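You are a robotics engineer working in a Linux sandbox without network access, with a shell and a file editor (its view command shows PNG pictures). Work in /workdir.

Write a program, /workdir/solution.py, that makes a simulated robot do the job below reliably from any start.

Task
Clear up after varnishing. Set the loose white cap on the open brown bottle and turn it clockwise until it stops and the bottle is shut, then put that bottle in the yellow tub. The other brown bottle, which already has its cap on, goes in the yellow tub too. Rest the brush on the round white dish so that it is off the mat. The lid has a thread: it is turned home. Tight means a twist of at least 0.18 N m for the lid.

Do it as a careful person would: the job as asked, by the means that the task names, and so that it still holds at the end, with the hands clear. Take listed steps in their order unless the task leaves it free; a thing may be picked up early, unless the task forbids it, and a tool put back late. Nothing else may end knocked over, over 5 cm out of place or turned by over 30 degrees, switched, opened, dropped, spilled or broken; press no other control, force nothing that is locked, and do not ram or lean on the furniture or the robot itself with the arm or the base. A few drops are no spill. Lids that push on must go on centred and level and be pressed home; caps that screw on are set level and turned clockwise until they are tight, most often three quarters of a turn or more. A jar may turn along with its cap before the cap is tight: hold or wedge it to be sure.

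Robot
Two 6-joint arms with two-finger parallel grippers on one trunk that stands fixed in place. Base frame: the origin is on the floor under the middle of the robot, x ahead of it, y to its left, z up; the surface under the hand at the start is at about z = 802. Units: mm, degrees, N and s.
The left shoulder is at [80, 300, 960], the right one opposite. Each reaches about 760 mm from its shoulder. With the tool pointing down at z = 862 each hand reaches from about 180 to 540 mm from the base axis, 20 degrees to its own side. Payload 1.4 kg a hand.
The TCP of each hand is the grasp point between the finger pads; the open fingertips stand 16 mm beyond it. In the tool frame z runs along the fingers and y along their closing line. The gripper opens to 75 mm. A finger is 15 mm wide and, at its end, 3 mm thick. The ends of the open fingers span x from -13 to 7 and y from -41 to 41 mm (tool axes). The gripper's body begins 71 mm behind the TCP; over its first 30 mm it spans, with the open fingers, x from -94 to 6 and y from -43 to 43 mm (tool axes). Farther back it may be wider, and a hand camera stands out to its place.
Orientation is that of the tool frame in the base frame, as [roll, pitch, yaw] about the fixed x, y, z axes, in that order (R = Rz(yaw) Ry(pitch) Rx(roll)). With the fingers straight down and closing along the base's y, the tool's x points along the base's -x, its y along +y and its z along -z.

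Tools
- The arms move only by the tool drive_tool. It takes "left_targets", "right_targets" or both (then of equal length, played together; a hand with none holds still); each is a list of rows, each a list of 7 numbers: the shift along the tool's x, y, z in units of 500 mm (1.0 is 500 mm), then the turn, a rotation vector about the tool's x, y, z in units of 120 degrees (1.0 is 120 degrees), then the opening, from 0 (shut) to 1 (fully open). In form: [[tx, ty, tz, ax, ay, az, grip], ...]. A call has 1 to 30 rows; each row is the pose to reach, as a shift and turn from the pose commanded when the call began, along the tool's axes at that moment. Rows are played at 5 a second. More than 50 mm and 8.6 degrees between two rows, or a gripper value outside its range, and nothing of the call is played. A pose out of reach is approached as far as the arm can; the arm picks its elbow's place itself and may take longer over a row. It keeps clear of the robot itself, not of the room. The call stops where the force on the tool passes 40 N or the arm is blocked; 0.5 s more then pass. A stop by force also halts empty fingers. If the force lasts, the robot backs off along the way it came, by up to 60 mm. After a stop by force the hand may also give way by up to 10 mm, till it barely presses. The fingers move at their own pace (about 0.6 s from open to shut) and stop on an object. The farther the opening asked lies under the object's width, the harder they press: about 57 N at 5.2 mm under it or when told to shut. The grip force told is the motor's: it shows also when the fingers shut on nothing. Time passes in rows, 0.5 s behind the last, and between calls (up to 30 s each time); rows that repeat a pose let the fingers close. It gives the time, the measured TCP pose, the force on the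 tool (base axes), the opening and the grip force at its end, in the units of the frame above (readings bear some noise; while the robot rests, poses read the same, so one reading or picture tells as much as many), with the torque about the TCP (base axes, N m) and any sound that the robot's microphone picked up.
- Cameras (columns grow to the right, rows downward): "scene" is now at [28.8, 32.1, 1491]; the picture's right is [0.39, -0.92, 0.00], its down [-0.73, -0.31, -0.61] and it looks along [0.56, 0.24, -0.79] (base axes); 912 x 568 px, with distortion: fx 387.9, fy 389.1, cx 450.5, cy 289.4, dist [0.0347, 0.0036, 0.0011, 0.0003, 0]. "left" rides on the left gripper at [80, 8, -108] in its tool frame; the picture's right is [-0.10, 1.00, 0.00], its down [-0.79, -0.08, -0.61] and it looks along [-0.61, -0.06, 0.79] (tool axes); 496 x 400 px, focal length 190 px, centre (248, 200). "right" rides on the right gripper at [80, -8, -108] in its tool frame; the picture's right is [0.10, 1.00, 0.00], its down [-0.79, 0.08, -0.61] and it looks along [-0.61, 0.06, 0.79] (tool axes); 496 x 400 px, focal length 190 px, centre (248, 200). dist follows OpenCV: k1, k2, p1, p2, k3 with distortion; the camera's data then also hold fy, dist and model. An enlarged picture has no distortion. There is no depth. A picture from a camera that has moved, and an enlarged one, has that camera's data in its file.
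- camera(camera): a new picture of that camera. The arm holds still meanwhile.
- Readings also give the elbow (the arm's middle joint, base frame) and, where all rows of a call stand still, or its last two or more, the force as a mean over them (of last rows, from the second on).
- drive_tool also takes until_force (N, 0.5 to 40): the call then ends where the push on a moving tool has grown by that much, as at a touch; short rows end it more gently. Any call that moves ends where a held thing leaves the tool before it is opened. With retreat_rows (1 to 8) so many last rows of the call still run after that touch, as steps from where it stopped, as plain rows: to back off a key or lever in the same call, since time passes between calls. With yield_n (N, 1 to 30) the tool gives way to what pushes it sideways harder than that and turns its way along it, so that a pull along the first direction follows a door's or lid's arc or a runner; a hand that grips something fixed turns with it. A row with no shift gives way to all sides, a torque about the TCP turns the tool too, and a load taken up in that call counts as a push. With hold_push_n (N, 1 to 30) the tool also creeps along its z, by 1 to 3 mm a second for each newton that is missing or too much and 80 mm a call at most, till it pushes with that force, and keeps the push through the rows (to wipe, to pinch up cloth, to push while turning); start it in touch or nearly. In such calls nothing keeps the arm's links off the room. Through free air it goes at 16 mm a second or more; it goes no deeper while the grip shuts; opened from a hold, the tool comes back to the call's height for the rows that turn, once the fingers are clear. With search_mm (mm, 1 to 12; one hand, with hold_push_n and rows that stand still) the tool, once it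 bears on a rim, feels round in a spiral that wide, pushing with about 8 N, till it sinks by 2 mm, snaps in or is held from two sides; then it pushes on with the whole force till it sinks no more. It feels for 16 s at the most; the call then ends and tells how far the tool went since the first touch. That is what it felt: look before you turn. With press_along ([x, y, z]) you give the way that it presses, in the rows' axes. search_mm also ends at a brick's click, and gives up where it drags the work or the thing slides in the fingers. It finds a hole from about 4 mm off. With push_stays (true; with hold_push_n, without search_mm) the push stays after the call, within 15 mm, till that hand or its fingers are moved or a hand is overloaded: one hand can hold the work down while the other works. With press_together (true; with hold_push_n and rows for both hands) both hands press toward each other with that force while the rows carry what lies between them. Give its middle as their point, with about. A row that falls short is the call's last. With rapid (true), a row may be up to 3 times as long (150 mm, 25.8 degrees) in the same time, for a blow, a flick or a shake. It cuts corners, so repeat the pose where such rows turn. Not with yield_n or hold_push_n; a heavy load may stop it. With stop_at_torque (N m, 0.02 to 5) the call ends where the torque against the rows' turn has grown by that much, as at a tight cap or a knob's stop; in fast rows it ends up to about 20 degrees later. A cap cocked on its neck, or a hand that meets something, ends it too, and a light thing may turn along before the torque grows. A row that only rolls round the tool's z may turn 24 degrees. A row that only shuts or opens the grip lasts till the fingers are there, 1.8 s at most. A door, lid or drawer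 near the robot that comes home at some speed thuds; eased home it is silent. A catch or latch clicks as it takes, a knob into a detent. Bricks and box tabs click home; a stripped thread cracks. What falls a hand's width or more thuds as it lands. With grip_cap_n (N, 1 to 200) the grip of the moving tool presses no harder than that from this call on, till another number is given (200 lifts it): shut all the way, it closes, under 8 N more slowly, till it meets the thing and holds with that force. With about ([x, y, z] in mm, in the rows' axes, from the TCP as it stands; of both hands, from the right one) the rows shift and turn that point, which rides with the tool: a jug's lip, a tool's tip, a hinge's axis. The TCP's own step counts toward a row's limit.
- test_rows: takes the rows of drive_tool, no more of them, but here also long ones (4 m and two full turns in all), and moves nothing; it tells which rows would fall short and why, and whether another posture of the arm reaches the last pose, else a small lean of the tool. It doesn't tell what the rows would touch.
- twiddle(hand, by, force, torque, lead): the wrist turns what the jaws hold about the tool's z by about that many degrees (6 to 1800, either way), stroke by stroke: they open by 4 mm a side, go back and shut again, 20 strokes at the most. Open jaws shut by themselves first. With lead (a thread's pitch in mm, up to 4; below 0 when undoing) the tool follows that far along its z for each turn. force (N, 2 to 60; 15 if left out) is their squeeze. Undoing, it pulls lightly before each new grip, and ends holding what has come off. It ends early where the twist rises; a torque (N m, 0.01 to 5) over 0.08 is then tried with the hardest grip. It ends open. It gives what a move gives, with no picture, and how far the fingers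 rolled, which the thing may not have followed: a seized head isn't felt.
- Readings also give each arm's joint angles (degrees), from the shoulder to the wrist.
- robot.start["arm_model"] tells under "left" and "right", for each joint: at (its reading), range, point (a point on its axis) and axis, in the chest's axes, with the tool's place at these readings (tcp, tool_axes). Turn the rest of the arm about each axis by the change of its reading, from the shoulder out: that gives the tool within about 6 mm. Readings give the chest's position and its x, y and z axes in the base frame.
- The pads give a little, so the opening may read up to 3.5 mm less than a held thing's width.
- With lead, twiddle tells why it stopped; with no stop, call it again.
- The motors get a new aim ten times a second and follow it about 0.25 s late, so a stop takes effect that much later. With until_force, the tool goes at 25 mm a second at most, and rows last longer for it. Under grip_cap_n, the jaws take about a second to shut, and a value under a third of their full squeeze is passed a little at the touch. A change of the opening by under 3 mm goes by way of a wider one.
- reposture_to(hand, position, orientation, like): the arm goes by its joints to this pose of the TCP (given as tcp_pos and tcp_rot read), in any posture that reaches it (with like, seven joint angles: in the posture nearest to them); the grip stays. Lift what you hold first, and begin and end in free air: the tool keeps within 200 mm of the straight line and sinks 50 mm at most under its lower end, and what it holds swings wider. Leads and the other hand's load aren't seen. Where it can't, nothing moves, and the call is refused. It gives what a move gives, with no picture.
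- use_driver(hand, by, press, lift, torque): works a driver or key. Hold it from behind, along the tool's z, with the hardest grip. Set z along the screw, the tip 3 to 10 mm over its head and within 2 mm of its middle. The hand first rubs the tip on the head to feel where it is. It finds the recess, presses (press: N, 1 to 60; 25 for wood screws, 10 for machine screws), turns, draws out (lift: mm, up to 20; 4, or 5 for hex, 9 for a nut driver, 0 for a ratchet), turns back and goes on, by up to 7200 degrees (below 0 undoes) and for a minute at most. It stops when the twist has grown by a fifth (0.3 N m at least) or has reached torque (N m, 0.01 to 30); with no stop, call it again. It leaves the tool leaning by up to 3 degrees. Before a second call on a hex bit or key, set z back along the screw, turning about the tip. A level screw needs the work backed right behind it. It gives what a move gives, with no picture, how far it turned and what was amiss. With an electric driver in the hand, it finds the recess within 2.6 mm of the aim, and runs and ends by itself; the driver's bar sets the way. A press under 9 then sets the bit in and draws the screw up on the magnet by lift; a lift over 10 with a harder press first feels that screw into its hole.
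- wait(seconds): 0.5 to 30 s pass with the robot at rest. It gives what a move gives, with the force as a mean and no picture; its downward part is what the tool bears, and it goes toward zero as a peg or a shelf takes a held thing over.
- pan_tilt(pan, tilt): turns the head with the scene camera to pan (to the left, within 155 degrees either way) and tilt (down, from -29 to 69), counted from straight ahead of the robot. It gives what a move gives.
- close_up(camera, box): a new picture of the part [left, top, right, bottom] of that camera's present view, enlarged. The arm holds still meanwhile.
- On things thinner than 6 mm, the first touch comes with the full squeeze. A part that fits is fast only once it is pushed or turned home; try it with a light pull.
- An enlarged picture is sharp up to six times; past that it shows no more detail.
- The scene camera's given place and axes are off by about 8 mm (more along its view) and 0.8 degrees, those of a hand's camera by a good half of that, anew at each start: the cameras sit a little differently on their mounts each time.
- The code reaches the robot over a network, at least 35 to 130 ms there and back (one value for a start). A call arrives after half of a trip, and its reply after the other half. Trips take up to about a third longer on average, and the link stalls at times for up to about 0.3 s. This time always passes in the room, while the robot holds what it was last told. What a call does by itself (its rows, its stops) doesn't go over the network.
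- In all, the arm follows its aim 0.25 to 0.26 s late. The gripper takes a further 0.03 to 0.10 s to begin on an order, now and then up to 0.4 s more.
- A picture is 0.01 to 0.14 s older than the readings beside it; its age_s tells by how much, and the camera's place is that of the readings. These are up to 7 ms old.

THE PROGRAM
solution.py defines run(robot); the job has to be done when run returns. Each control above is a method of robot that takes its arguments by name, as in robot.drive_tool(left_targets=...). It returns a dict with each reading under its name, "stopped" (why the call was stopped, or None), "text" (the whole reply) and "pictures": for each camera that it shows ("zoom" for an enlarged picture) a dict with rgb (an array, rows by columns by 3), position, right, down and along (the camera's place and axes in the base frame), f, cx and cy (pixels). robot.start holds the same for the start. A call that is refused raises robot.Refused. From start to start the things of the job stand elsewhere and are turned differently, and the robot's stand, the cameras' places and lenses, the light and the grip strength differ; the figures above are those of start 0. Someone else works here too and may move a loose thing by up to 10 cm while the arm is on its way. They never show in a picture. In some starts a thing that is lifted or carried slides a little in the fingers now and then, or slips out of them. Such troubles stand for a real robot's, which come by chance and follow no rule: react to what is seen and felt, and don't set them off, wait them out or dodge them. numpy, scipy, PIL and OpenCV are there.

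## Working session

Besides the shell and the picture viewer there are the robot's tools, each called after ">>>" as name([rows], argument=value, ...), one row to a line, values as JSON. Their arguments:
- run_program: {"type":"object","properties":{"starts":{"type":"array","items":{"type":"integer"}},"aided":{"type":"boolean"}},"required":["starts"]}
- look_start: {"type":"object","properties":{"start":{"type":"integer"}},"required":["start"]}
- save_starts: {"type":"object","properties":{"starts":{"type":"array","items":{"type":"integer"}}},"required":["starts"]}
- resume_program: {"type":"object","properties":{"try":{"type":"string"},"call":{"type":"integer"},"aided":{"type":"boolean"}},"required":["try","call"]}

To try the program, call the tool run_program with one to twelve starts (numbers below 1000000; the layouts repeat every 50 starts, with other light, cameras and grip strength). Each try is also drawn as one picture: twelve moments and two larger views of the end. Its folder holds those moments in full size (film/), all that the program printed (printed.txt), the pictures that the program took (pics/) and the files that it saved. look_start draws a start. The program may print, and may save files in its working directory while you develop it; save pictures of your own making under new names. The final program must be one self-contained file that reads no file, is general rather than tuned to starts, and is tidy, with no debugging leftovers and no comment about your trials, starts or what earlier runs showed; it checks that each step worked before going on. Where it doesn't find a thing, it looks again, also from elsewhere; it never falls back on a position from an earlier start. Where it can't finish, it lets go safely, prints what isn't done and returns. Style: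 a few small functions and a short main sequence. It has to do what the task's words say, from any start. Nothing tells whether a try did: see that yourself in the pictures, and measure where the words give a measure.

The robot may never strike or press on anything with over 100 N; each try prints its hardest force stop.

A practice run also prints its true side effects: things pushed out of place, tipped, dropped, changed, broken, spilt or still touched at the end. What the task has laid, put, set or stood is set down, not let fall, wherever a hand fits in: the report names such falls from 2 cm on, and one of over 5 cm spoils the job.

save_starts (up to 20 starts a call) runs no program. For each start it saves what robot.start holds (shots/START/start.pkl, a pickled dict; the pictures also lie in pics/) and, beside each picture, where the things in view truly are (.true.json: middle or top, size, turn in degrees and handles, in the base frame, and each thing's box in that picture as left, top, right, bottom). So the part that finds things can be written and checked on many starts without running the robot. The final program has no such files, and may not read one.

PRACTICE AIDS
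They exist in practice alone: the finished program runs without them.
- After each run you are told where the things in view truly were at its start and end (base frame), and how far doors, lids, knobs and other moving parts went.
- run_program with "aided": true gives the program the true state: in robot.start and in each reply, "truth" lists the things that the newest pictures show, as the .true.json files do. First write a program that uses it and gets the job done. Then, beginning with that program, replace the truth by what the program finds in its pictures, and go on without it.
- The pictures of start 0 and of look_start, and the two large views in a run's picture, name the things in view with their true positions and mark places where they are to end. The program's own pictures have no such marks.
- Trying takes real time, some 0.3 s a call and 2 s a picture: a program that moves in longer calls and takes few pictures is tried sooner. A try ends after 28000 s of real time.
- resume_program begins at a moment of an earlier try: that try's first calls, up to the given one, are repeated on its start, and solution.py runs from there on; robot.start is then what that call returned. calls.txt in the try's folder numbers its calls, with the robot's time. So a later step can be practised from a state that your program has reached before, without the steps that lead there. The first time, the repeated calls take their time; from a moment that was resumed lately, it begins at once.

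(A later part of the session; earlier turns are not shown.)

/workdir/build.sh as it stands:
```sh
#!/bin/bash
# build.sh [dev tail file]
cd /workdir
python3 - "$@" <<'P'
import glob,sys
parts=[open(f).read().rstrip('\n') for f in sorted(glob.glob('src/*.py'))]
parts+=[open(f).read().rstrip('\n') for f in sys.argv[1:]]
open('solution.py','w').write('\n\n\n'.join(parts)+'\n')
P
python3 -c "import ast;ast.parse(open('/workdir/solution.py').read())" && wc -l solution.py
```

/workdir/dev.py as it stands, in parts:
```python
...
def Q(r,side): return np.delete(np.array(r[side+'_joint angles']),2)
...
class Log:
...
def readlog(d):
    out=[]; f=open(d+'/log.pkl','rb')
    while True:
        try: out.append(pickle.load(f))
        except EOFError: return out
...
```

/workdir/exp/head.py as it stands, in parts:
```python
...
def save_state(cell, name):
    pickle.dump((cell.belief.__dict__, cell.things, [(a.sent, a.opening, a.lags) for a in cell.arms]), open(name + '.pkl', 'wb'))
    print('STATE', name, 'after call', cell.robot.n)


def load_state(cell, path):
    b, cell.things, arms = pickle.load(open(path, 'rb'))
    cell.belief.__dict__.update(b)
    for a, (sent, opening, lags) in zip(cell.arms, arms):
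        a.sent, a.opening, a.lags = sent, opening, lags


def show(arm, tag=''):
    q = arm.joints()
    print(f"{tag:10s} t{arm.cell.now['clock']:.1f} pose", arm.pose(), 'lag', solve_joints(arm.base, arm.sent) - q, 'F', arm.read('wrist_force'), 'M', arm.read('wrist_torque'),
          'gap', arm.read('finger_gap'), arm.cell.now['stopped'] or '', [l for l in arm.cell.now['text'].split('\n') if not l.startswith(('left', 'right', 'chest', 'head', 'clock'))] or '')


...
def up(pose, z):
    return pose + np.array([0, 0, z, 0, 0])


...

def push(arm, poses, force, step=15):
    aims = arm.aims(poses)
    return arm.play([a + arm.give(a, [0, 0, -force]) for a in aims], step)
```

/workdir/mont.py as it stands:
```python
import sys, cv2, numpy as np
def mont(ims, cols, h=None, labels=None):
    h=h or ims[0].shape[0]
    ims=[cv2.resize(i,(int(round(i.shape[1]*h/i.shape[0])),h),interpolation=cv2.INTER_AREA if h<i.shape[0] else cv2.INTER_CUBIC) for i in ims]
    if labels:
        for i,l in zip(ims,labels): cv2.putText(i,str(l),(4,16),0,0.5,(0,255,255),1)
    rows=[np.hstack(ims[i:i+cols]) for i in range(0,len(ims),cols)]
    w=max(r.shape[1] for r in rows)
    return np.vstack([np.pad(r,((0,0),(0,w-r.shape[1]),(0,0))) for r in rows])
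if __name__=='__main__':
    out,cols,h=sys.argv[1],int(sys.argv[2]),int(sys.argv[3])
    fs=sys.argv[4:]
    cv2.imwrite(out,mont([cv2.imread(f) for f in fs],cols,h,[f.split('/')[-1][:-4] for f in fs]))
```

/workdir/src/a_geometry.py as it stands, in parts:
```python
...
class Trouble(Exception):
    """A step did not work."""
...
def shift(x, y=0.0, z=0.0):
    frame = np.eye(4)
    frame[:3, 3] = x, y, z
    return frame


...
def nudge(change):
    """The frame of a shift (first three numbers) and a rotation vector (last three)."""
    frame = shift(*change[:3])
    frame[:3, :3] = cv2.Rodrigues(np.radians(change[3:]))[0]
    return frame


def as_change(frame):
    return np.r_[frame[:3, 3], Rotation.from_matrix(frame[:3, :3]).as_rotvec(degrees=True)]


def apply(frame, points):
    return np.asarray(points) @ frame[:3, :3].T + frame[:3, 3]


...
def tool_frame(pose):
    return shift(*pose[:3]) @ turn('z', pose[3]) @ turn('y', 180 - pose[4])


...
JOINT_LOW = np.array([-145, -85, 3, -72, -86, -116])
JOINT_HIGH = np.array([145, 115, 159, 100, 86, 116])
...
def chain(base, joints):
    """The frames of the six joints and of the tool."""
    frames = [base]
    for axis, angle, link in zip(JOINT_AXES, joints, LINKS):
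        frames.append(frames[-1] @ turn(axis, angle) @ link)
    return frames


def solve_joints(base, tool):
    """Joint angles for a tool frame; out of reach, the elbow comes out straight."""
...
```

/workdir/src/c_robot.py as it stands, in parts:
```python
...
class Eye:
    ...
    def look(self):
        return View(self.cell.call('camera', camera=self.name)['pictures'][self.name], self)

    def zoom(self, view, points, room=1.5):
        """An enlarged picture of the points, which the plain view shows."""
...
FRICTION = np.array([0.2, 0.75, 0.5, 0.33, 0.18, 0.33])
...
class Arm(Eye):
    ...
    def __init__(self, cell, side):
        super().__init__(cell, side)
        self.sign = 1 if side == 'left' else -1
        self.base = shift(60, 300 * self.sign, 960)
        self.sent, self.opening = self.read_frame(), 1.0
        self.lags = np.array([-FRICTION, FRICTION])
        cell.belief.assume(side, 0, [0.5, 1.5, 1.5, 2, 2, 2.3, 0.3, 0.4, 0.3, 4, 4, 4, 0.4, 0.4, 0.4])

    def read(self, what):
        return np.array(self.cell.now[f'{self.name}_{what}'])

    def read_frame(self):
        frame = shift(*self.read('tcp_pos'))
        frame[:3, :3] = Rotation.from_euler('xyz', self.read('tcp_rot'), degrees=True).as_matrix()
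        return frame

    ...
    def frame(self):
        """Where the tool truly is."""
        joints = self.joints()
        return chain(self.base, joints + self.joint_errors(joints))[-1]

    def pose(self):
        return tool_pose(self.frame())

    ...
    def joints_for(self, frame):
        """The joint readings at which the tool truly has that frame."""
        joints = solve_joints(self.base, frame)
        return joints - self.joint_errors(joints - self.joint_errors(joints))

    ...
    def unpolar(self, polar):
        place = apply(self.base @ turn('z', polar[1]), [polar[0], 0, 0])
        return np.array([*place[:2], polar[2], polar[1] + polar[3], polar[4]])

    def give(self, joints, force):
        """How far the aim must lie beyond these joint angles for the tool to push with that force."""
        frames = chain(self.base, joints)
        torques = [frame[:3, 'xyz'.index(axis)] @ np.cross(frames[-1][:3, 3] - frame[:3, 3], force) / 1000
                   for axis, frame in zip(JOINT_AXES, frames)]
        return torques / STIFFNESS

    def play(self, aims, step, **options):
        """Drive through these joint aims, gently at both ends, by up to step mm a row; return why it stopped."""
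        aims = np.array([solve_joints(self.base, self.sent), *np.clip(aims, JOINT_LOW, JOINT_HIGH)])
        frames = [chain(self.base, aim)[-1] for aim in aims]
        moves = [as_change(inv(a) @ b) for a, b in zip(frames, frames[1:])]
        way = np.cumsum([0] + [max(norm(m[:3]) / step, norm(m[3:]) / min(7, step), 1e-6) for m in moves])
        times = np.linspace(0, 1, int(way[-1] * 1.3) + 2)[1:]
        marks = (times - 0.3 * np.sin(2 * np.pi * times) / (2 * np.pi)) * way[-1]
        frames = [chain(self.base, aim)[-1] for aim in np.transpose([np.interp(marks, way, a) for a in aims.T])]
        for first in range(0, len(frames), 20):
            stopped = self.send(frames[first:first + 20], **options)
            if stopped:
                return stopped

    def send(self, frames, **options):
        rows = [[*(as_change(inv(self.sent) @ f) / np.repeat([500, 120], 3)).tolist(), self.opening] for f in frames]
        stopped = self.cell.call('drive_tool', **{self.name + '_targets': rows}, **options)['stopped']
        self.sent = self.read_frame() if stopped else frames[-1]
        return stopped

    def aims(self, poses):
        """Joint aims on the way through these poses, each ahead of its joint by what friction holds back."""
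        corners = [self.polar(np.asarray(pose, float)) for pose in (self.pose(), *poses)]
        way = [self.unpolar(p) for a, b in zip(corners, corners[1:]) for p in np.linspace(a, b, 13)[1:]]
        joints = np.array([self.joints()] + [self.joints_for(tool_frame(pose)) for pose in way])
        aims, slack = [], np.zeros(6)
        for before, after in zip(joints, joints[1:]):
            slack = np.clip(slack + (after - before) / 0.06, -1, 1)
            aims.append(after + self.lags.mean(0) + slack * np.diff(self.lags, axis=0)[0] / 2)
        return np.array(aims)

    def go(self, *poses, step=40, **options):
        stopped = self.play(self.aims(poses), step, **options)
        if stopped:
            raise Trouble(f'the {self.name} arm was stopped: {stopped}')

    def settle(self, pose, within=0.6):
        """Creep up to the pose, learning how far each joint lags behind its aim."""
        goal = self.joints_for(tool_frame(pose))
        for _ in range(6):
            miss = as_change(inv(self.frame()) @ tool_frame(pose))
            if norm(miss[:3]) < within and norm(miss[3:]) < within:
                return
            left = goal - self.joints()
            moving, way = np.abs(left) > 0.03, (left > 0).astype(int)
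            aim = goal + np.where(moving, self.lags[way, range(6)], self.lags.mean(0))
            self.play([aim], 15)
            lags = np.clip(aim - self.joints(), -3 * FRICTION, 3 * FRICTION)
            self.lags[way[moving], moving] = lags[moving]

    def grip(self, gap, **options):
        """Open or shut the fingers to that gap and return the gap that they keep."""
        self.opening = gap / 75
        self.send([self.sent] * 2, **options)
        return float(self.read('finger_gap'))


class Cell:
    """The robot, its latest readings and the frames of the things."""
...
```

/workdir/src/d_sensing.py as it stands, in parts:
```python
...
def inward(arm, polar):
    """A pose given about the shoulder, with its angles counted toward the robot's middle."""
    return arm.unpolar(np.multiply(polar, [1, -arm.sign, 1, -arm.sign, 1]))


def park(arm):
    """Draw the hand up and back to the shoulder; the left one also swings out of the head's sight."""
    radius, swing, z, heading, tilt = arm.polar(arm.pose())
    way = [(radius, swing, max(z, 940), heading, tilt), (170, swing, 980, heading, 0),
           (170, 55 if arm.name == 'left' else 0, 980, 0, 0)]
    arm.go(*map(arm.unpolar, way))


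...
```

```bash
cd /workdir && cat > t16.py <<'E'
exec(open('off.py').read())
def rf(p,r):
    f=shift(*p); f[:3,:3]=Rotation.from_euler('xyz',r,degrees=True).as_matrix(); return f
base=shift(60,-300,960); cmd=None; pq=None
for n,name,kw,r,tag in dev.readlog(sys.argv[1]):
    if name=='reposture_to' and kw['hand']=='right': cmd=rf(kw['position'],kw['orientation'])
    elif name=='drive_tool' and 'right_targets' in kw:
        row=np.array(kw['right_targets'][-1]); cmd=cmd@nudge(np.r_[row[:3]*500,row[3:6]*120])
    else: continue
    fr=rf(r['right_tcp_pos'],r['right_tcp_rot']); q=solve_joints(base,fr); qc=solve_joints(base,cmd)
    if pq is not None and n>int(sys.argv[2]): print(n,len(kw['right_targets']),'dq',q-pq,'lag',qc-q,'pos',fr[:3,3], 'qerr',(dev.Q(r,'right')-q)[1:4]-[0,13.75,-13.75])
    pq=q
E
python3 t16.py runs/008_start35 25
```

```text
27 12 dq [ -6.4   17.76 -26.43  48.47  -0.26   0.3 ] lag [-0.07 -0.9   0.96 -0.29 -0.07  0.09] pos [ 423.  -141.9  929.3] qerr [ 0.09 -0.07 -0.02]
30 1 dq [ 0.22  0.54 -7.24  7.3  -0.01 -0.48] lag [ 0.11  0.61 -0.52  0.25  0.29 -0.1 ] pos [ 420.2 -141.8  957.6] qerr [ 0.04 -0.03 -0.02]
31 6 dq [ -8.72  -6.39  33.66 -27.27   0.31   0.38] lag [ 0.02  0.54  0.44 -0.27 -0.01  0.18] pos [ 404.  -208.5  856.4] qerr [0.03 0.02 0.05]
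34 2 dq [-0.01  0.03  0.39 -0.31 -0.   -0.01] lag [ 0.03  0.52  0.06  0.05 -0.01  0.19] pos [ 403.1 -208.8  854.7] qerr [ 0.    0.03 -0.04]
35 3 dq [ 0.05  2.69  1.81 -4.4  -0.01 -0.45] lag [-0.09  0.38  0.9  -0.75 -0.36 -0.27] pos [ 405.3 -208.2  829.7] qerr [0.02 0.02 0.06]
36 1 dq [-0.18 -0.13  0.6  -0.67 -0.2   0.12] lag [-0.09 -0.71  0.59 -0.64 -0.17  0.27] pos [ 404.9 -208.8  828. ] qerr [ 0.04 -0.08  0.04]
37 1 dq [ 0.11  0.06  0.23 -0.69 -0.   -0.29] lag [ 0.2   0.72  0.44 -0.26  0.02 -0.1 ] pos [ 406.1 -208.   826.4] qerr [ 0.08 -0.01  0.03]
38 1 dq [ 0.01  0.05 -0.22  0.67  0.    0.21] lag [ 0.04 -0.07 -0.43  0.04  0.02  0.29] pos [ 404.5 -208.2  827.3] qerr [-0.07  0.11 -0.04]
39 1 dq [-0.06  0.02 -0.04  0.02  0.    0.04] lag [ 0.1  -0.81  0.55 -0.56  0.02  0.08] pos [ 404.7 -208.5  827.3] qerr [-0.09  0.14 -0.05]
40 1 dq [ 0.21 -0.09  0.21 -0.62  0.1   0.01] lag [ 0.04 -0.82  0.45 -0.24 -0.08  0.07] pos [ 405.9 -207.1  826.7] qerr [ 0.   -0.07  0.07]
41 1 dq [-0.3  -0.02 -0.04  0.06 -0.2  -0.2 ] lag [ 0.05 -0.03 -0.49  0.3  -0.05  0.08] pos [ 406.3 -208.5  827. ] qerr [ 0.03 -0.04  0.01]
42 4 dq [ 0.21  0.98  0.88 -1.85  0.21  0.31] lag [-0.03  0.95  0.59 -0.38  0.09  0.16] pos [ 406.1 -207.6  817.1] qerr [-0.05  0.09 -0.14]
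43 1 dq [-0.07 -0.02  0.03 -0.01 -0.1  -0.17] lag [ 0.05  0.96  0.56 -0.37 -0.04  0.12] pos [ 406.1 -207.9  817.1] qerr [-0.04  0.06 -0.12]
44 1 dq [ 0.04  0.07 -0.08  0.11  0.    0.04] lag [ 0.02  1.13  0.74 -0.61  0.08  0.3 ] pos [ 405.9 -207.7  817. ] qerr [-0.01  0.14 -0.13]
45 1 dq [-0.02 -0.06  0.08 -0.12 -0.   -0.02] lag [ 0.04  1.35  0.85 -0.72  0.08  0.23] pos [ 406.1 -207.8  817. ] qerr [ 0.05  0.06 -0.01]
46 1 dq [ 0.03  0.02 -0.01 -0.01  0.    0.03] lag [ 0.01  1.55  0.97 -0.82  0.08  0.21] pos [ 406.1 -207.6  816.9] qerr [ 0.03  0.07 -0.1 ]
47 1 dq [-0.05  0.08 -0.04  0.06 -0.   -0.05] lag [ 0.07  1.67  1.13 -0.99  0.09  0.26] pos [ 406.  -208.   816.6] qerr [ 0.05  0.01 -0.06]
48 1 dq [ 0.01  0.02 -0.04  0.02  0.    0.01] lag [ 0.06  1.77  1.32 -1.16  0.09  0.34] pos [ 406.1 -207.9  816.6] qerr [ 0.02  0.05 -0.07]
50 2 dq [-0.04  0.01 -0.02  0.01 -0.1   0.26] lag [ 0.11  1.76  1.34 -1.17  0.18  0.08] pos [ 406.1 -207.7  816.6] qerr [ 0.01  0.07 -0.08]
51 9 dq [  0.05  -6.87 -15.03  22.2    0.1    0.05] lag [ 0.04 -1.04 -0.17 -0.01  0.19 -0.15] pos [ 405.5 -207.8  925.5] qerr [-0.02  0.1  -0.08]
54 10 dq [ 12.27   8.36  -9.61   2.11   0.21 -35.74] lag [ 0.12  0.47 -0.09  0.09 -0.11 -0.36] pos [ 423.2 -142.9  910.8] qerr [-0.09  0.11 -0.1 ]
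55 1 dq [-0.07 -0.66  4.52 -4.35 -0.35 -0.27] lag [ 0.2  -1.11  0.06 -0.06  0.11 -0.09] pos [ 421.1 -143.6  895.3] qerr [-0.02 -0.01  0.05]
56 1 dq [ 0.17 -0.67 -1.84  1.17  0.15 -0.12] lag [ 0.19 -0.73  0.08  0.06  0.18 -0.17] pos [ 424.9 -140.9  907.4] qerr [-0.05  0.12 -0.11]
57 2 dq [ 0.16  1.51  0.22 -0.2   0.11 -0.15] lag [-0.04  0.64  0.42 -0.09  0.04 -0.1 ] pos [ 423.2 -141.   896.6] qerr [ 0.04  0.   -0.01]
58 2 dq [-0.25 -0.8   0.77 -0.25  0.05  0.25] lag [ 0.15 -1.06  0.01  0.13 -0.05  0.16] pos [ 422.2 -143.4  898.8] qerr [-0.06  0.03 -0.06]
59 1 dq [ 0.19 -0.22 -0.36  0.57 -0.   -0.21] lag [ 0.07 -1.17  0.03 -0.29 -0.2  -0.07] pos [ 421.4 -142.5  901.9] qerr [-0.04  0.09 -0.03]
60 1 dq [-0.06 -0.23  0.03 -0.07 -0.32 -0.05] lag [ 0.09 -1.06 -0.06 -0.16 -0.04  0.12] pos [ 421.5 -141.9  903.1] qerr [ 0.09 -0.04  0.03]
```

```bash
cd /workdir && python3 - <<'E'
s=open('/workdir/src/c_robot.py').read()
a=s.index('    def play(self'); b=s.index('    def grip(self')
s=s[:a]+'''    def send(self, frames, **options):
        rows = [[*(as_change(inv(self.sent) @ f) / np.repeat([500, 120], 3)).tolist(), self.opening] for f in frames]
        stopped = self.cell.call('drive_tool', **{self.name + '_targets': rows}, **options)['stopped']
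        self.sent = self.read_frame() if stopped else frames[-1]
        if stopped:
            raise Trouble(f'the {self.name} arm was stopped: {stopped}')

    def play(self, aims, step):
        """Drive through these joint aims by up to step mm a row, starting and ending softly."""
        aims = np.array([solve_joints(self.base, self.sent), *np.clip(aims, JOINT_LOW, JOINT_HIGH)])
        frames = [chain(self.base, aim)[-1] for aim in aims]
        moves = [as_change(inv(a) @ b) for a, b in zip(frames, frames[1:])]
        way = np.cumsum([0] + [max(norm(move[:3]) / step, norm(move[3:]) / 7.5, 1e-6) for move in moves])
        calls = int(way[-1] / 14) + 1
        times = np.linspace(0, 1, int(1.9 * way[-1] / calls) + 5)[1:]
        for call in range(calls):
            marks = (call + times ** 3 * (10 - 15 * times + 6 * times ** 2)) * way[-1] / calls
            self.send([chain(self.base, aim)[-1] for aim in np.transpose([np.interp(marks, way, a) for a in aims.T])])

    def go(self, *poses, step=45, push=0):
        """Move through the poses, each joint aimed ahead by its lag; push is a downward force to keep up."""
        corners = [self.polar(np.asarray(pose, float)) for pose in (self.pose(), *poses)]
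        way = [self.unpolar(p) for a, b in zip(corners, corners[1:]) for p in np.linspace(a, b, 13)[1:]]
        joints = np.array([self.joints()] + [self.joints_for(tool_frame(pose)) for pose in way])
        aims = []
        for before, after in zip(joints, joints[1:]):
            self.slack = np.clip(self.slack + (after - before) / 0.05, -1, 1)
            aims.append(after + self.bias + self.slack * self.friction + self.give(after, [0, 0, -push]))
        self.play(aims, step)

    def settle(self, pose, within=0.7):
        """Come slowly down on to the pose, anew if need be, and learn how far each joint lags."""
        for attempt in range(4):
            if attempt or self.pose()[2] < pose[2] + 4:
                self.go(self.unpolar(self.polar(pose) + (0, 0.3, 6, 0.5, 0)), step=15)
            self.go(pose, step=5)
            left = np.clip(self.joints_for(tool_frame(pose)) - self.joints(), -FRICTION, FRICTION)
            self.bias = np.clip(self.bias + 0.35 * left, -FRICTION, FRICTION)
            self.friction = np.clip(self.friction + 0.45 * left * self.slack, FRICTION / 3, 2 * FRICTION)
            print('   miss', self.pose() - pose, 'left', left, 'slack', self.slack)
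            if norm(self.pose()[:3] - pose[:3]) < within:
                break

'''+s[b:]
s=s.replace("self.lags = np.array([-FRICTION, FRICTION])","self.friction, self.bias, self.slack = FRICTION, np.zeros(6), np.zeros(6)")
open('/workdir/src/c_robot.py','w').write(s)
s=open('/workdir/exp/head.py').read()
s=s.replace("(a.sent, a.opening, a.lags)","(a.sent, a.opening, a.friction, a.bias, a.slack)").replace('''(sent, opening, lags) in zip(cell.arms, arms):
        a.sent, a.opening, a.lags = sent, opening, lags''','''x in zip(cell.arms, arms):
        a.sent, a.opening, a.friction, a.bias, a.slack = x''')
s=s[:s.index('def push(')]
open('/workdir/exp/head.py','w').write(s)
E
cat > exp/e4.py <<'E'
def run(robot):
    robot = dev.Log(robot)
    cell = Cell(robot)
    for arm in cell.arms:
        cell.call('reposture_to', hand=arm.name, position=arm.read('tcp_pos').tolist(), orientation=arm.read('tcp_rot').tolist())
        park(arm)
    arm = cell.arms[0]
    for polar in ((400, 20, 930, 0, 10), (480, 30, 930, 40, 20), (550, 15, 920, 0, 35), (330, 35, 930, 50, 20), (700, 20, 940, 0, 65), (500, 20, 930, 0, 25)):
        p = arm.unpolar(polar)
        arm.go(up(p, 25)); show(arm, 'hover'); print(p)
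        arm.settle(p, 0.3)
        for k in (1, 2):
            arm.go(up(p, -5 * k), step=3); print('   down', arm.pose() - up(p, -5 * k))
        print(arm.friction, arm.bias)
    arm.grip(26)
    arm.go([420, -60, 1130, 60, 90])
    left = cell.arms[1]
    left.go(inward(left, (170, 8, 1000, 0, 0)))
    left.grip(75)
    left.go([330, 90, 1150, -50, 60])
    v = left.look()
    left.zoom(v, apply(arm.frame(), [[-60, 0, -90], [20, 0, 30], [100, 0, -130]]), 1.3)
    left.zoom(v, apply(arm.frame(), [[-20, 0, -20], [10, 0, 20]]), 2)
    cell.call('pan_tilt', pan=-10, tilt=40)
    v = cell.head.look()
    cell.head.zoom(v, apply(arm.frame(), [[-90, 0, -190], [20, 0, 30], [100, 0, -130]]), 1.3)
    for h in (10,):
        park(left)
        arm.go([420, -100, 1130, 60, 20])
        v = cell.head.look()
        cell.head.zoom(v, apply(arm.frame(), [[-90, 0, -190], [20, 0, 30], [100, 0, -130]]), 1.3)
E
./build.sh exp/head.py exp/e4.py
```

```text
761 solution.py
```

>>> run_program(starts=[7])

```text
start 7: the program ran to its end; ended at 207 s after 80 calls; force stops 0; side effects: none; picture: runs/011_start7/film.png
truly, at the start (base frame, mm): varnish bottle middle [448.0, -33.0, 839.0], turned 72.0 degrees; yellow parts tub middle [657.0, 57.0, 829.0], turned 9.0 degrees; varnish bottle middle [449.0, 30.0, 835.0], turned -90.0 degrees; glue brush middle [355.0, 203.0, 808.0], turned -111.0 degrees; glue dish middle [697.0, 232.0, 816.0], turned -149.0 degrees; lid middle [569.0, -210.0, 807.0], turned -90.0 degrees; long spacer block middle [570.0, -486.0, 825.0], turned -90.0 degrees; lid middle [449.0, 30.0, 867.0], turned -90.0 degrees; taped riser block middle [602.0, 612.0, 881.0], turned -90.0 degrees; short stop block middle [585.0, 688.0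, 980.0], turned -110.0 degrees
truly, at the end (base frame, mm): varnish bottle middle [448.0, -33.0, 839.0], turned 72.0 degrees; yellow parts tub middle [657.0, 57.0, 829.0], turned 9.0 degrees; varnish bottle middle [449.0, 30.0, 835.0], turned -90.0 degrees; glue brush middle [355.0, 203.0, 808.0], turned -111.0 degrees; glue dish middle [697.0, 232.0, 816.0], turned -149.0 degrees; lid middle [449.0, 30.0, 867.0], turned -90.0 degrees; lid middle [569.0, -210.0, 807.0], turned -90.0 degrees
  0.01  0.17  0.01]
hover      t91.8 pose [ 327.71 -110.89  954.99   85.03   20.08] lag [ 0.02 -0.31 -0.13  0.44 -0.09 -0.55] F [ 0.4 -1.3 -1.7] M [ 0.05 -0.04  0.01] gap 75.3  
[ 330.32 -110.72  930.     85.     20.  ]
   miss [ 0.04 -0.86  1.05  0.29 -0.31] left [-0.09  0.15  0.09 -0.27 -0.18  0.3 ] slack [-1.    1.    1.   -1.    0.43 -1.  ]
   miss [ 0.23  0.24 -0.45  0.16  0.09] left [-0.01  0.03 -0.15  0.23  0.03  0.15] slack [-1.    1.    1.   -1.   -0.58  1.  ]
   miss [ 0.53 -0.66  0.45 -0.07 -0.11] left [ 0.03  0.09 -0.    0.01 -0.18  0.  ] slack [-1.  1.  1. -1.  1.  1.]
   miss [-0.86  0.34 -1.43  0.1  -0.01] left [-0.06 -0.13 -0.17  0.09  0.15  0.01] slack [-1.   1.   1.  -1.  -0.6  1. ]
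   down [-0.58 -0.27 -0.51 -0.34 -0.32]
   down [ 0.68 -0.68 -0.31  0.16 -0.11]
[0.17 0.66 0.36 0.29 0.16 0.32] [ 0.03 -0.16 -0.11  0.03  0.1   0.17]
hover      t122.0 pose [718.09 -58.86 971.46  20.06  65.67] lag [-0.24  0.74  0.02  0.26  0.29  0.34] F [-9.6 -3.6 -2. ] M [ 0.03 -0.07  0.05] gap 75.3  
[717.78 -60.59 940.    20.    65.  ]
   miss [-1.22 -0.78 -3.39 -0.1  -0.33] left [ 0.01  0.2  -0.5   0.33 -0.08 -0.04] slack [-1.    1.    1.   -1.   -0.23 -1.  ]
   miss [-0.48 -0.17  0.4  -0.27 -0.23] left [-0.01 -0.01  0.28 -0.33 -0.13 -0.33] slack [-1. -1.  1. -1.  1.  1.]
   miss [-0.72 -0.08 -4.69 -0.1  -0.23] left [-0.04 -0.02 -0.5   0.33 -0.13 -0.06] slack [-1.  1.  1. -1.  1.  1.]
   miss [-0.18  0.43 -1.21  0.1  -0.03] left [-0.02 -0.04 -0.17  0.18  0.07  0.03] slack [-1.  1.  1. -1.  1.  1.]
   down [-0.12 -0.18 -0.4   0.1  -0.13]
   down [-0.14  0.81  0.9   0.1  -0.13]
[0.2  0.73 0.17 0.11 0.09 0.18] [ 0.01 -0.12 -0.42  0.21  0.01  0.03]
hover      t149.4 pose [ 529.95 -128.61  958.25   19.79   25.55] lag [-0.17 -0.31 -0.87  0.62  0.17 -0.05] F [8.7 4.  1.5] M [-0.01  0.02 -0.05] gap 75.3  
[ 529.85 -128.99  930.     20.     25.  ]
   miss [0.3  0.11 3.74 0.14 0.25] left [ 0.04  0.19  0.48 -0.33  0.16  0.13] slack [-0.81  1.    1.   -1.   -1.   -1.  ]
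   miss [-0.71 -0.5   1.46 -0.    0.05] left [ 0.03  0.29 -0.16 -0.08  0.01  0.02] slack [-1. -1.  1. -1.  1.  1.]
   miss [ 0.59 -0.09 -0.83 -0.   -0.15] left [ 0.04 -0.32  0.37 -0.21  0.02  0.03] slack [-1. -1.  1. -1.  1.  1.]
   miss [-0.22 -0.2   1.44 -0.2   0.25] left [-0.    0.36 -0.33  0.22 -0.09 -0.18] slack [-1.   -0.87  1.   -1.    1.    1.  ]
   down [ 0.44  0.08 -0.94 -0.2   0.05]
   down [ 0.8   0.07 -0.84 -0.2   0.05]
[0.15 0.68 0.33 0.29 0.06 0.11] [ 0.05  0.06 -0.29  0.07  0.04  0.04]
```

```bash
cd /workdir && d=$(ls -d runs/* | tail -1); cut -c1-200 $d/printed.txt | head -40;  python3 mont.py v/t.png 3 480 $(ls $d/pics/*.png | grep -v 000_ | tail -11)
```

```text
hover      t14.7 pose [ 435.4  -163.11  954.22   20.05    9.76] lag [ 0.29  0.6  -0.45  0.18  0.14 -0.24] F [-5.2 -2.1 -2.5] M [ 0.03  0.   -0.01] gap 75.3  
[ 435.88 -163.19  930.     20.     10.  ]
   miss [-1.09 -0.89 -0.38 -0.1  -0.15] left [ 0.07  0.16 -0.34  0.03 -0.01 -0.03] slack [ 0.35 -0.2   1.   -1.    1.    0.71]
   miss [-0.28 -0.39  0.91 -0.1  -0.05] left [ 0.04  0.06  0.11 -0.22 -0.01 -0.06] slack [-1.   -1.    1.   -1.    0.45  1.  ]
   miss [ 0.9   0.3  -0.2   0.12  0.25] left [ 0.04  0.03 -0.08  0.31  0.13  0.14] slack [-1.   -0.44  1.   -1.    0.02  1.  ]
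   miss [ 0.21  0.2  -2.18 -0.2  -0.14] left [-0.01 -0.25 -0.12  0.22 -0.04 -0.21] slack [-1.    0.95  1.   -1.    1.    1.  ]
   down [ 0.09 -0.2   1.41 -0.12 -0.05]
   down [-0.15  0.48  1.32  0.38 -0.05]
[0.18 0.6  0.31 0.18 0.16 0.26] [ 0.05  0.   -0.15  0.12  0.03 -0.06]
hover      t39.5 pose [476.4  -61.25 955.46  69.99  20.07] lag [ 0.39  0.71 -0.56  0.36 -0.12 -0.15] F [0.6 0.1 0.4] M [-0.02  0.02 -0.06] gap 75.3  
[475.69 -60.   930.    70.    20.  ]
   miss [ 0.09  0.11 -1.49  0.06 -0.24] left [-0.04 -0.34  0.28 -0.19 -0.07  0.05] slack [ 1.   -1.    1.   -1.    0.66  1.  ]
   miss [-1.4  -0.28 -0.38  0.2  -0.34] left [-0.08 -0.09  0.12 -0.33 -0.04  0.14] slack [-1. -1.  1. -1.  1.  1.]
   miss [-1.54 -0.2   0.39  0.09  0.16] left [-0.05  0.66 -0.5   0.33  0.05  0.03] slack [-1.   -1.    1.   -1.   -0.21  1.  ]
   miss [ 0.51 -0.17  0.22 -0.   -0.24] left [ 0.04 -0.53  0.5  -0.33 -0.    0.04] slack [-1. -1.  1. -1.  1.  1.]
   down [-0.07  0.28 -1.1  -0.04 -0.04]
   down [-0.12  0.85 -1.61 -0.07 -0.04]
[0.2  0.73 0.49 0.41 0.11 0.38] [ 0.01 -0.1  -0.01 -0.06 -0.    0.04]
hover      t64.6 pose [ 592.38 -157.44  946.91   15.02   35.53] lag [-0.13  0.89 -0.72  0.01  0.29  0.39] F [-5.7 -1.7 -1. ] M [-0.03  0.04  0.07] gap 75.3  
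[ 591.26 -157.65  920.     15.     35.  ]
   miss [-0.4   0.55 -3.53 -0.03 -0.17] left [ 0.   -0.17 -0.46  0.33  0.18 -0.16] slack [ 0.31  1.    1.   -1.    1.    0.44]
   miss [ 0.61 -0.25  0.04  0.1   0.13] left [ 0.06 -0.01 -0.03  0.17  0.09  0.13] slack [-1.   -0.87  1.   -1.    1.    1.  ]
   miss [-0.68 -0.54  0.76 -0.03 -0.17] left [ 0.12  0.06  0.14 -0.33  0.18 -0.07] slack [-1.  1.  1. -1.  1.  1.]
   miss [ 1.22  0.05  0.04 -0.    0.13] left [ 0.03 -0.19  0.29  0.04  0.02  0.02] slack [-1.  1.  1. -1.  1.  1.]
   down [-1.23 -0.56 -1.22 -0.2  -0.27]
   down [-2.57 -0.48 -2.39 -0.06 -0.46]
[0.11 0.6  0.46 0.32 0.32 0.39] [ 0.08 -0.21 -0.03  0.01  0.17  0.01]
hover      t91.8 pose [ 327.71 -110.89  954.99   85.03   20.08] lag [ 0.02 -0.31 -0.13  0.44 -0.09 -0.55] F [ 0.4 -1.3 -1.7] M [ 0.05 -0.04  0.01] gap 75.3  
[ 330.32 -110.72  930.     85.     20.  ]
   miss [ 0.04 -0.86  1.05  0.29 -0.31] left [-0.09  0.15  0.09 -0.27 -0.18  0.3 ] slack [-1.    1.    1.   -1.    0.43 -1.  ]
   miss [ 0.23  0.24 -0.45  0.16  0.09] left [-0.01  0.03 -0.15  0.23  0.03  0.15] slack [-1.    1.    1.   -1.   -0.58  1.  ]
   miss [ 0.53 -0.66  0.45 -0.07 -0.11] left [ 0.03  0.09 -0.    0.01 -0.18  0.  ] slack [-1.  1.  1. -1.  1.  1.]
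   miss [-0.86  0.34 -1.43  0.1  -0.01] left [-0.06 -0.13 -0.17  0.09  0.15  0.01] slack [-1.   1.   1.  -1.  -0.6  1. ]
   down [-0.58 -0.27 -0.51 -0.34 -0.32]
   down [ 0.68 -0.68 -0.31  0.16 -0.11]
[0.17 0.66 0.36 0.29 0.16 0.32] [ 0.03 -0.16 -0.11  0.03  0.1   0.17]
hover      t122.0 pose [718.09 -58.86 971.46  20.06  65.67] lag [-0.24  0.74  0.02  0.26  0.29  0.34] F [-9.6 -3.6 -2. ] M [ 0.03 -0.07  0.05] gap 75.3  
[717.78 -60.59 940.    20.    65.  ]
   miss [-1.22 -0.78 -3.39 -0.1  -0.33] left [ 0.01  0.2  -0.5   0.33 -0.08 -0.04] slack [-1.    1.    1.   -1.   -0.23 -1.  ]
   miss [-0.48 -0.17  0.4  -0.27 -0.23] left [-0.01 -0.01  0.28 -0.33 -0.13 -0.33] slack [-1. -1.  1. -1.  1.  1.]
```

```bash
cd /workdir && grep -B1 -A1 "^wait" runs/004_start2/printed.txt | cut -c1-150; python3 t16.py runs/011_start7 5 | cut -c1-130 | head -42
```

```text
ax2 -1 dp [ 0.4  0.2 -2. ] q [ 0.1 25.8 80.2 74.6 90.1  0. ] q-qc [ 0.1   0.71 -0.46  0.35  0.1   0.  ] D431 fk [-0.01  0.1  -0.04] F [7.4, 0.6, 1.0] 
wait dp [ 0.2  0.4 -2.1] q [ 0.1 25.8 80.2 74.6 90.1  0. ] q-qc [ 0.1   0.71 -0.46  0.35  0.1   0.  ] D431 fk [ 0.19 -0.1   0.06] F [4.5, 1.4, 0.4] [-
roll1 dp [ 0.7 -0.9 -2.8] q [  3.2  24.4  82.4  73.6  90.1 -26.3] q-qc [-0.13  0.54 -0.02 -0.12  0.1   0.37] D426 fk [-0.34  0.11 -0.18] F [8.2, -0.1,
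6 13 dq [ 0.02 -0.24  5.95 -5.81  0.32  0.12] lag [ 0.14  0.01  0.16 -0.3   0.17  0.2 ] pos [ 437.5 -163.1  931.8] qerr [-0.01 -0.
7 5 dq [ 0.32  0.29 -1.52  1.32  0.01 -0.47] lag [ 0.3   0.59 -0.54  0.36 -0.25 -0.37] pos [ 437.8 -161.   936.5] qerr [-0.   -0.0
8 8 dq [-0.3  -0.19  1.06 -1.07 -0.01  0.5 ] lag [-0.15 -0.62  0.34 -0.53  0.07  0.25] pos [ 438.3 -162.6  933.1] qerr [-0.01 -0. 
9 5 dq [ 0.34  0.03 -1.    0.97  0.03 -0.35] lag [ 0.25 -0.67 -0.61  0.48 -0.31 -0.5 ] pos [ 437.9 -160.6  937.3] qerr [-0.04  0.1
10 9 dq [-0.34  0.    1.2  -1.51 -0.17  0.16] lag [-0.11 -0.21  0.24 -0.18  0.13  0.4 ] pos [ 439.5 -161.9  932. ] qerr [-0.05  0.
11 5 dq [ 0.36 -0.07 -1.3   1.68 -0.04 -0.23] lag [ 0.22 -0.59 -0.51  0.28  0.1  -0.44] pos [ 437.4 -160.   938.2] qerr [-0.07  0.
12 11 dq [-0.31  0.34  1.34 -1.59  0.21  0.58] lag [-0.13  0.51  0.13 -0.01  0.18  0.17] pos [ 438.8 -162.   930. ] qerr [-0.02  0
13 8 dq [-0.   -0.14  0.53 -0.49  0.08 -0.1 ] lag [-0.14 -0.62  0.51 -0.44 -0.06 -0.42] pos [ 438.7 -162.4  928.6] qerr [ 0.02  0.
14 12 dq [ 0.12  0.1   1.   -1.11 -0.07 -0.38] lag [-0.14  0.38  0.49 -0.42 -0.18 -0.04] pos [ 438.5 -161.7  923.5] qerr [ 0.01  0
15 16 dq [  8.49  13.34 -29.04  10.21 -13.09 -39.36] lag [ 0.39  0.71 -0.56  0.36 -0.12 -0.15] pos [478.7 -60.  958. ] qerr [-0.03
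16 14 dq [ 0.2  -0.57  7.1  -6.21  0.09  0.12] lag [ 0.19 -0.94  0.43 -0.25  0.06  0.26] pos [478.3 -58.5 931.1] qerr [-0.05  0.07
17 5 dq [ 0.36 -0.37 -1.4   1.26 -0.05 -0.48] lag [ 0.09 -0.61 -0.57  0.51 -0.3  -0.3 ] pos [477.2 -55.8 940.3] qerr [-0.08  0.17 
18 13 dq [-0.32  0.12  1.55 -1.01  0.02  0.39] lag [-0.2  -0.96  0.5  -0.66  0.09  0.39] pos [476.8 -58.9 932.2] qerr [-0.11  0.21
19 6 dq [ 0.35  0.21 -1.74  1.28 -0.02 -0.36] lag [ 0.07  0.56 -0.39  0.28 -0.29 -0.34] pos [476.6 -55.8 938.4] qerr [-0.12  0.26 
20 10 dq [-0.38 -0.97  2.93 -2.29 -0.07  0.47] lag [-0.24 -0.28 -0.59  0.09  0.01  0.39] pos [476.7 -58.8 933. ] qerr [-0.05  0.03
21 5 dq [ 0.16  1.06 -3.46  2.52 -0.16 -0.82] lag [ 0.29  0.4   0.19  0.02 -0.04 -0.  ] pos [478.3 -56.4 940.2] qerr [-0.01  0.09 
22 9 dq [-0.25  0.13  1.41 -1.17  0.21  0.8 ] lag [-0.19 -0.94  1.07 -1.    0.11  0.42] pos [478.7 -58.8 932.8] qerr [-0.04  0.08 
23 8 dq [ 0.06 -0.49  2.31 -2.05 -0.03  0.11] lag [-0.04 -0.96  0.45 -0.41 -0.08  0.35] pos [478.2 -58.3 926.5] qerr [-0.05 -0.02 
24 7 dq [ 0.09 -0.07  1.38 -1.39  0.1   0.1 ] lag [-0.2  -0.94  0.3  -0.19 -0.11 -0.29] pos [478.2 -57.7 921. ] qerr [ 0.02 -0.   
25 18 dq [-13.95  -0.46  -0.8  -19.21  12.78  39.32] lag [-0.13  0.89 -0.72  0.01  0.29  0.39] pos [ 595.9 -156.5  950.9] qerr [-0
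26 16 dq [ 0.06  0.48  5.82 -5.6  -0.01  0.13] lag [ 0.07  0.46  0.02 -0.03  0.3   0.04] pos [ 594.6 -156.1  920.4] qerr [ 0.   -0
27 7 dq [ 0.26 -0.17 -1.95  2.11 -0.07 -0.52] lag [ 0.19 -0.89 -0.2  -0.03 -0.19 -0.47] pos [ 593.8 -153.9  930.2] qerr [-0.03  0.
28 8 dq [-0.32  0.01  1.52 -1.83  0.16  0.23] lag [-0.13 -0.75  0.09 -0.05  0.35  0.46] pos [ 595.6 -156.9  924. ] qerr [ 0.06 -0.
29 5 dq [ 0.25 -0.18 -0.76  1.24 -0.34 -0.61] lag [ 0.25 -0.74 -0.95  0.54 -0.03 -0.1 ] pos [ 593.3 -154.5  928.1] qerr [-0.07  0.
30 12 dq [-0.31  0.11  0.59 -0.7   0.18  0.81] lag [-0.03  0.55  0.24 -0.45  0.58  0.36] pos [ 594.3 -157.2  924.7] qerr [-0.08  0
31 5 dq [ 0.34 -0.12 -1.3   1.13 -0.11 -0.69] lag [ 0.21  0.39 -0.25  0.15 -0.12 -0.21] pos [ 594.4 -154.   931.9] qerr [ 0.05  0.
32 9 dq [-0.25  0.37  1.16 -1.54  0.34  0.6 ] lag [-0.02  0.35  0.5  -0.31  0.49  0.4 ] pos [ 596.2 -156.6  924. ] qerr [ 0.07 -0.
33 7 dq [ 0.03 -0.17  1.55 -0.98  0.13  0.19] lag [ 0.04 -0.75  0.16 -0.37  0.37  0.24] pos [ 593.8 -157.2  917.7] qerr [-0.06  0.
34 14 dq [ 0.06  0.01  1.32 -1.13  0.02 -0.11] lag [-0.02  0.56 -0.22 -0.3  -0.29 -0.42] pos [ 592.5 -157.1  911.5] qerr [0.04 0.0
35 22 dq [ 17.98 -35.29  34.81  22.66 -15.87 -50.27] lag [ 0.02 -0.31 -0.13  0.44 -0.09 -0.55] pos [ 330.3 -109.2  957.5] qerr [ 0
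36 16 dq [-0.08  1.11  4.21 -5.25  0.45 -0.48] lag [-0.12  0.54  0.52 -0.58 -0.08 -0.07] pos [ 333.1 -109.8  933.5] qerr [ 0.01  0
37 6 dq [ 0.22 -0.15 -1.05  1.36 -0.39 -0.21] lag [ 0.17 -0.7  -0.56  0.24 -0.29 -0.14] pos [ 331.5 -108.1  938.8] qerr [-0.04 -0.
38 11 dq [-0.3   0.28  1.29 -1.86 -0.02  0.37] lag [-0.11  0.54  0.36 -0.3  -0.04  0.52] pos [ 333.3 -108.7  932. ] qerr [-0.02 -0
39 6 dq [ 0.36 -0.42 -1.18  1.64 -0.03 -0.14] lag [ 0.11 -0.55 -0.65  0.44 -0.22 -0.38] pos [ 331.4 -107.4  939.2] qerr [ 0.    0.
40 11 dq [-0.4   0.36  1.03 -1.42  0.29  0.29] lag [-0.08  0.63  0.38 -0.33  0.17  0.49] pos [ 333.6 -109.6  932.9] qerr [ 0.05  0
41 6 dq [ 0.38 -0.49 -1.12  1.74 -0.23 -0.14] lag [ 0.13 -0.43 -0.57  0.11 -0.26 -0.53] pos [ 330.7 -108.1  940.2] qerr [ 0.04 -0.
42 11 dq [-0.3   0.72  1.28 -1.82 -0.15  0.14] lag [-0.14  0.47  0.22 -0.25  0.08  0.5 ] pos [ 332.2 -108.6  931. ] qerr [ 0.02 -0
43 15 dq [ 0.05  0.2   0.7  -0.9   0.4   0.42] lag [-0.24  0.38  0.3  -0.4  -0.04 -0.16] pos [ 332.5 -109.2  926.9] qerr [-0.08  0
44 14 dq [-0.2   0.17  0.94 -1.27 -0.14 -0.7 ] lag [-0.05  0.45  0.25 -0.25 -0.16  0.14] pos [ 333.8 -109.6  922.1] qerr [ 0.04 -0
45 24 dq [-12.67  51.5  -68.95 -36.23  15.54  50.84] lag [-0.24  0.74  0.02  0.26  0.29  0.34] pos [720.7 -57.9 978. ] qerr [ 0.04
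46 23 dq [-0.12 -0.07  7.27 -6.19  0.11 -0.12] lag [-0.12  0.7  -0.63  0.09 -0.02 -0.19] pos [719.5 -60.3 943.1] qerr [ 0.11 -0.18
47 5 dq [ 0.28  0.45 -3.04  1.89 -0.35 -0.33] lag [ 0.11  0.34  0.47  0.05 -0.39 -0.15] pos [720.8 -55.3 955.2] qerr [-0.03  0.16 
```

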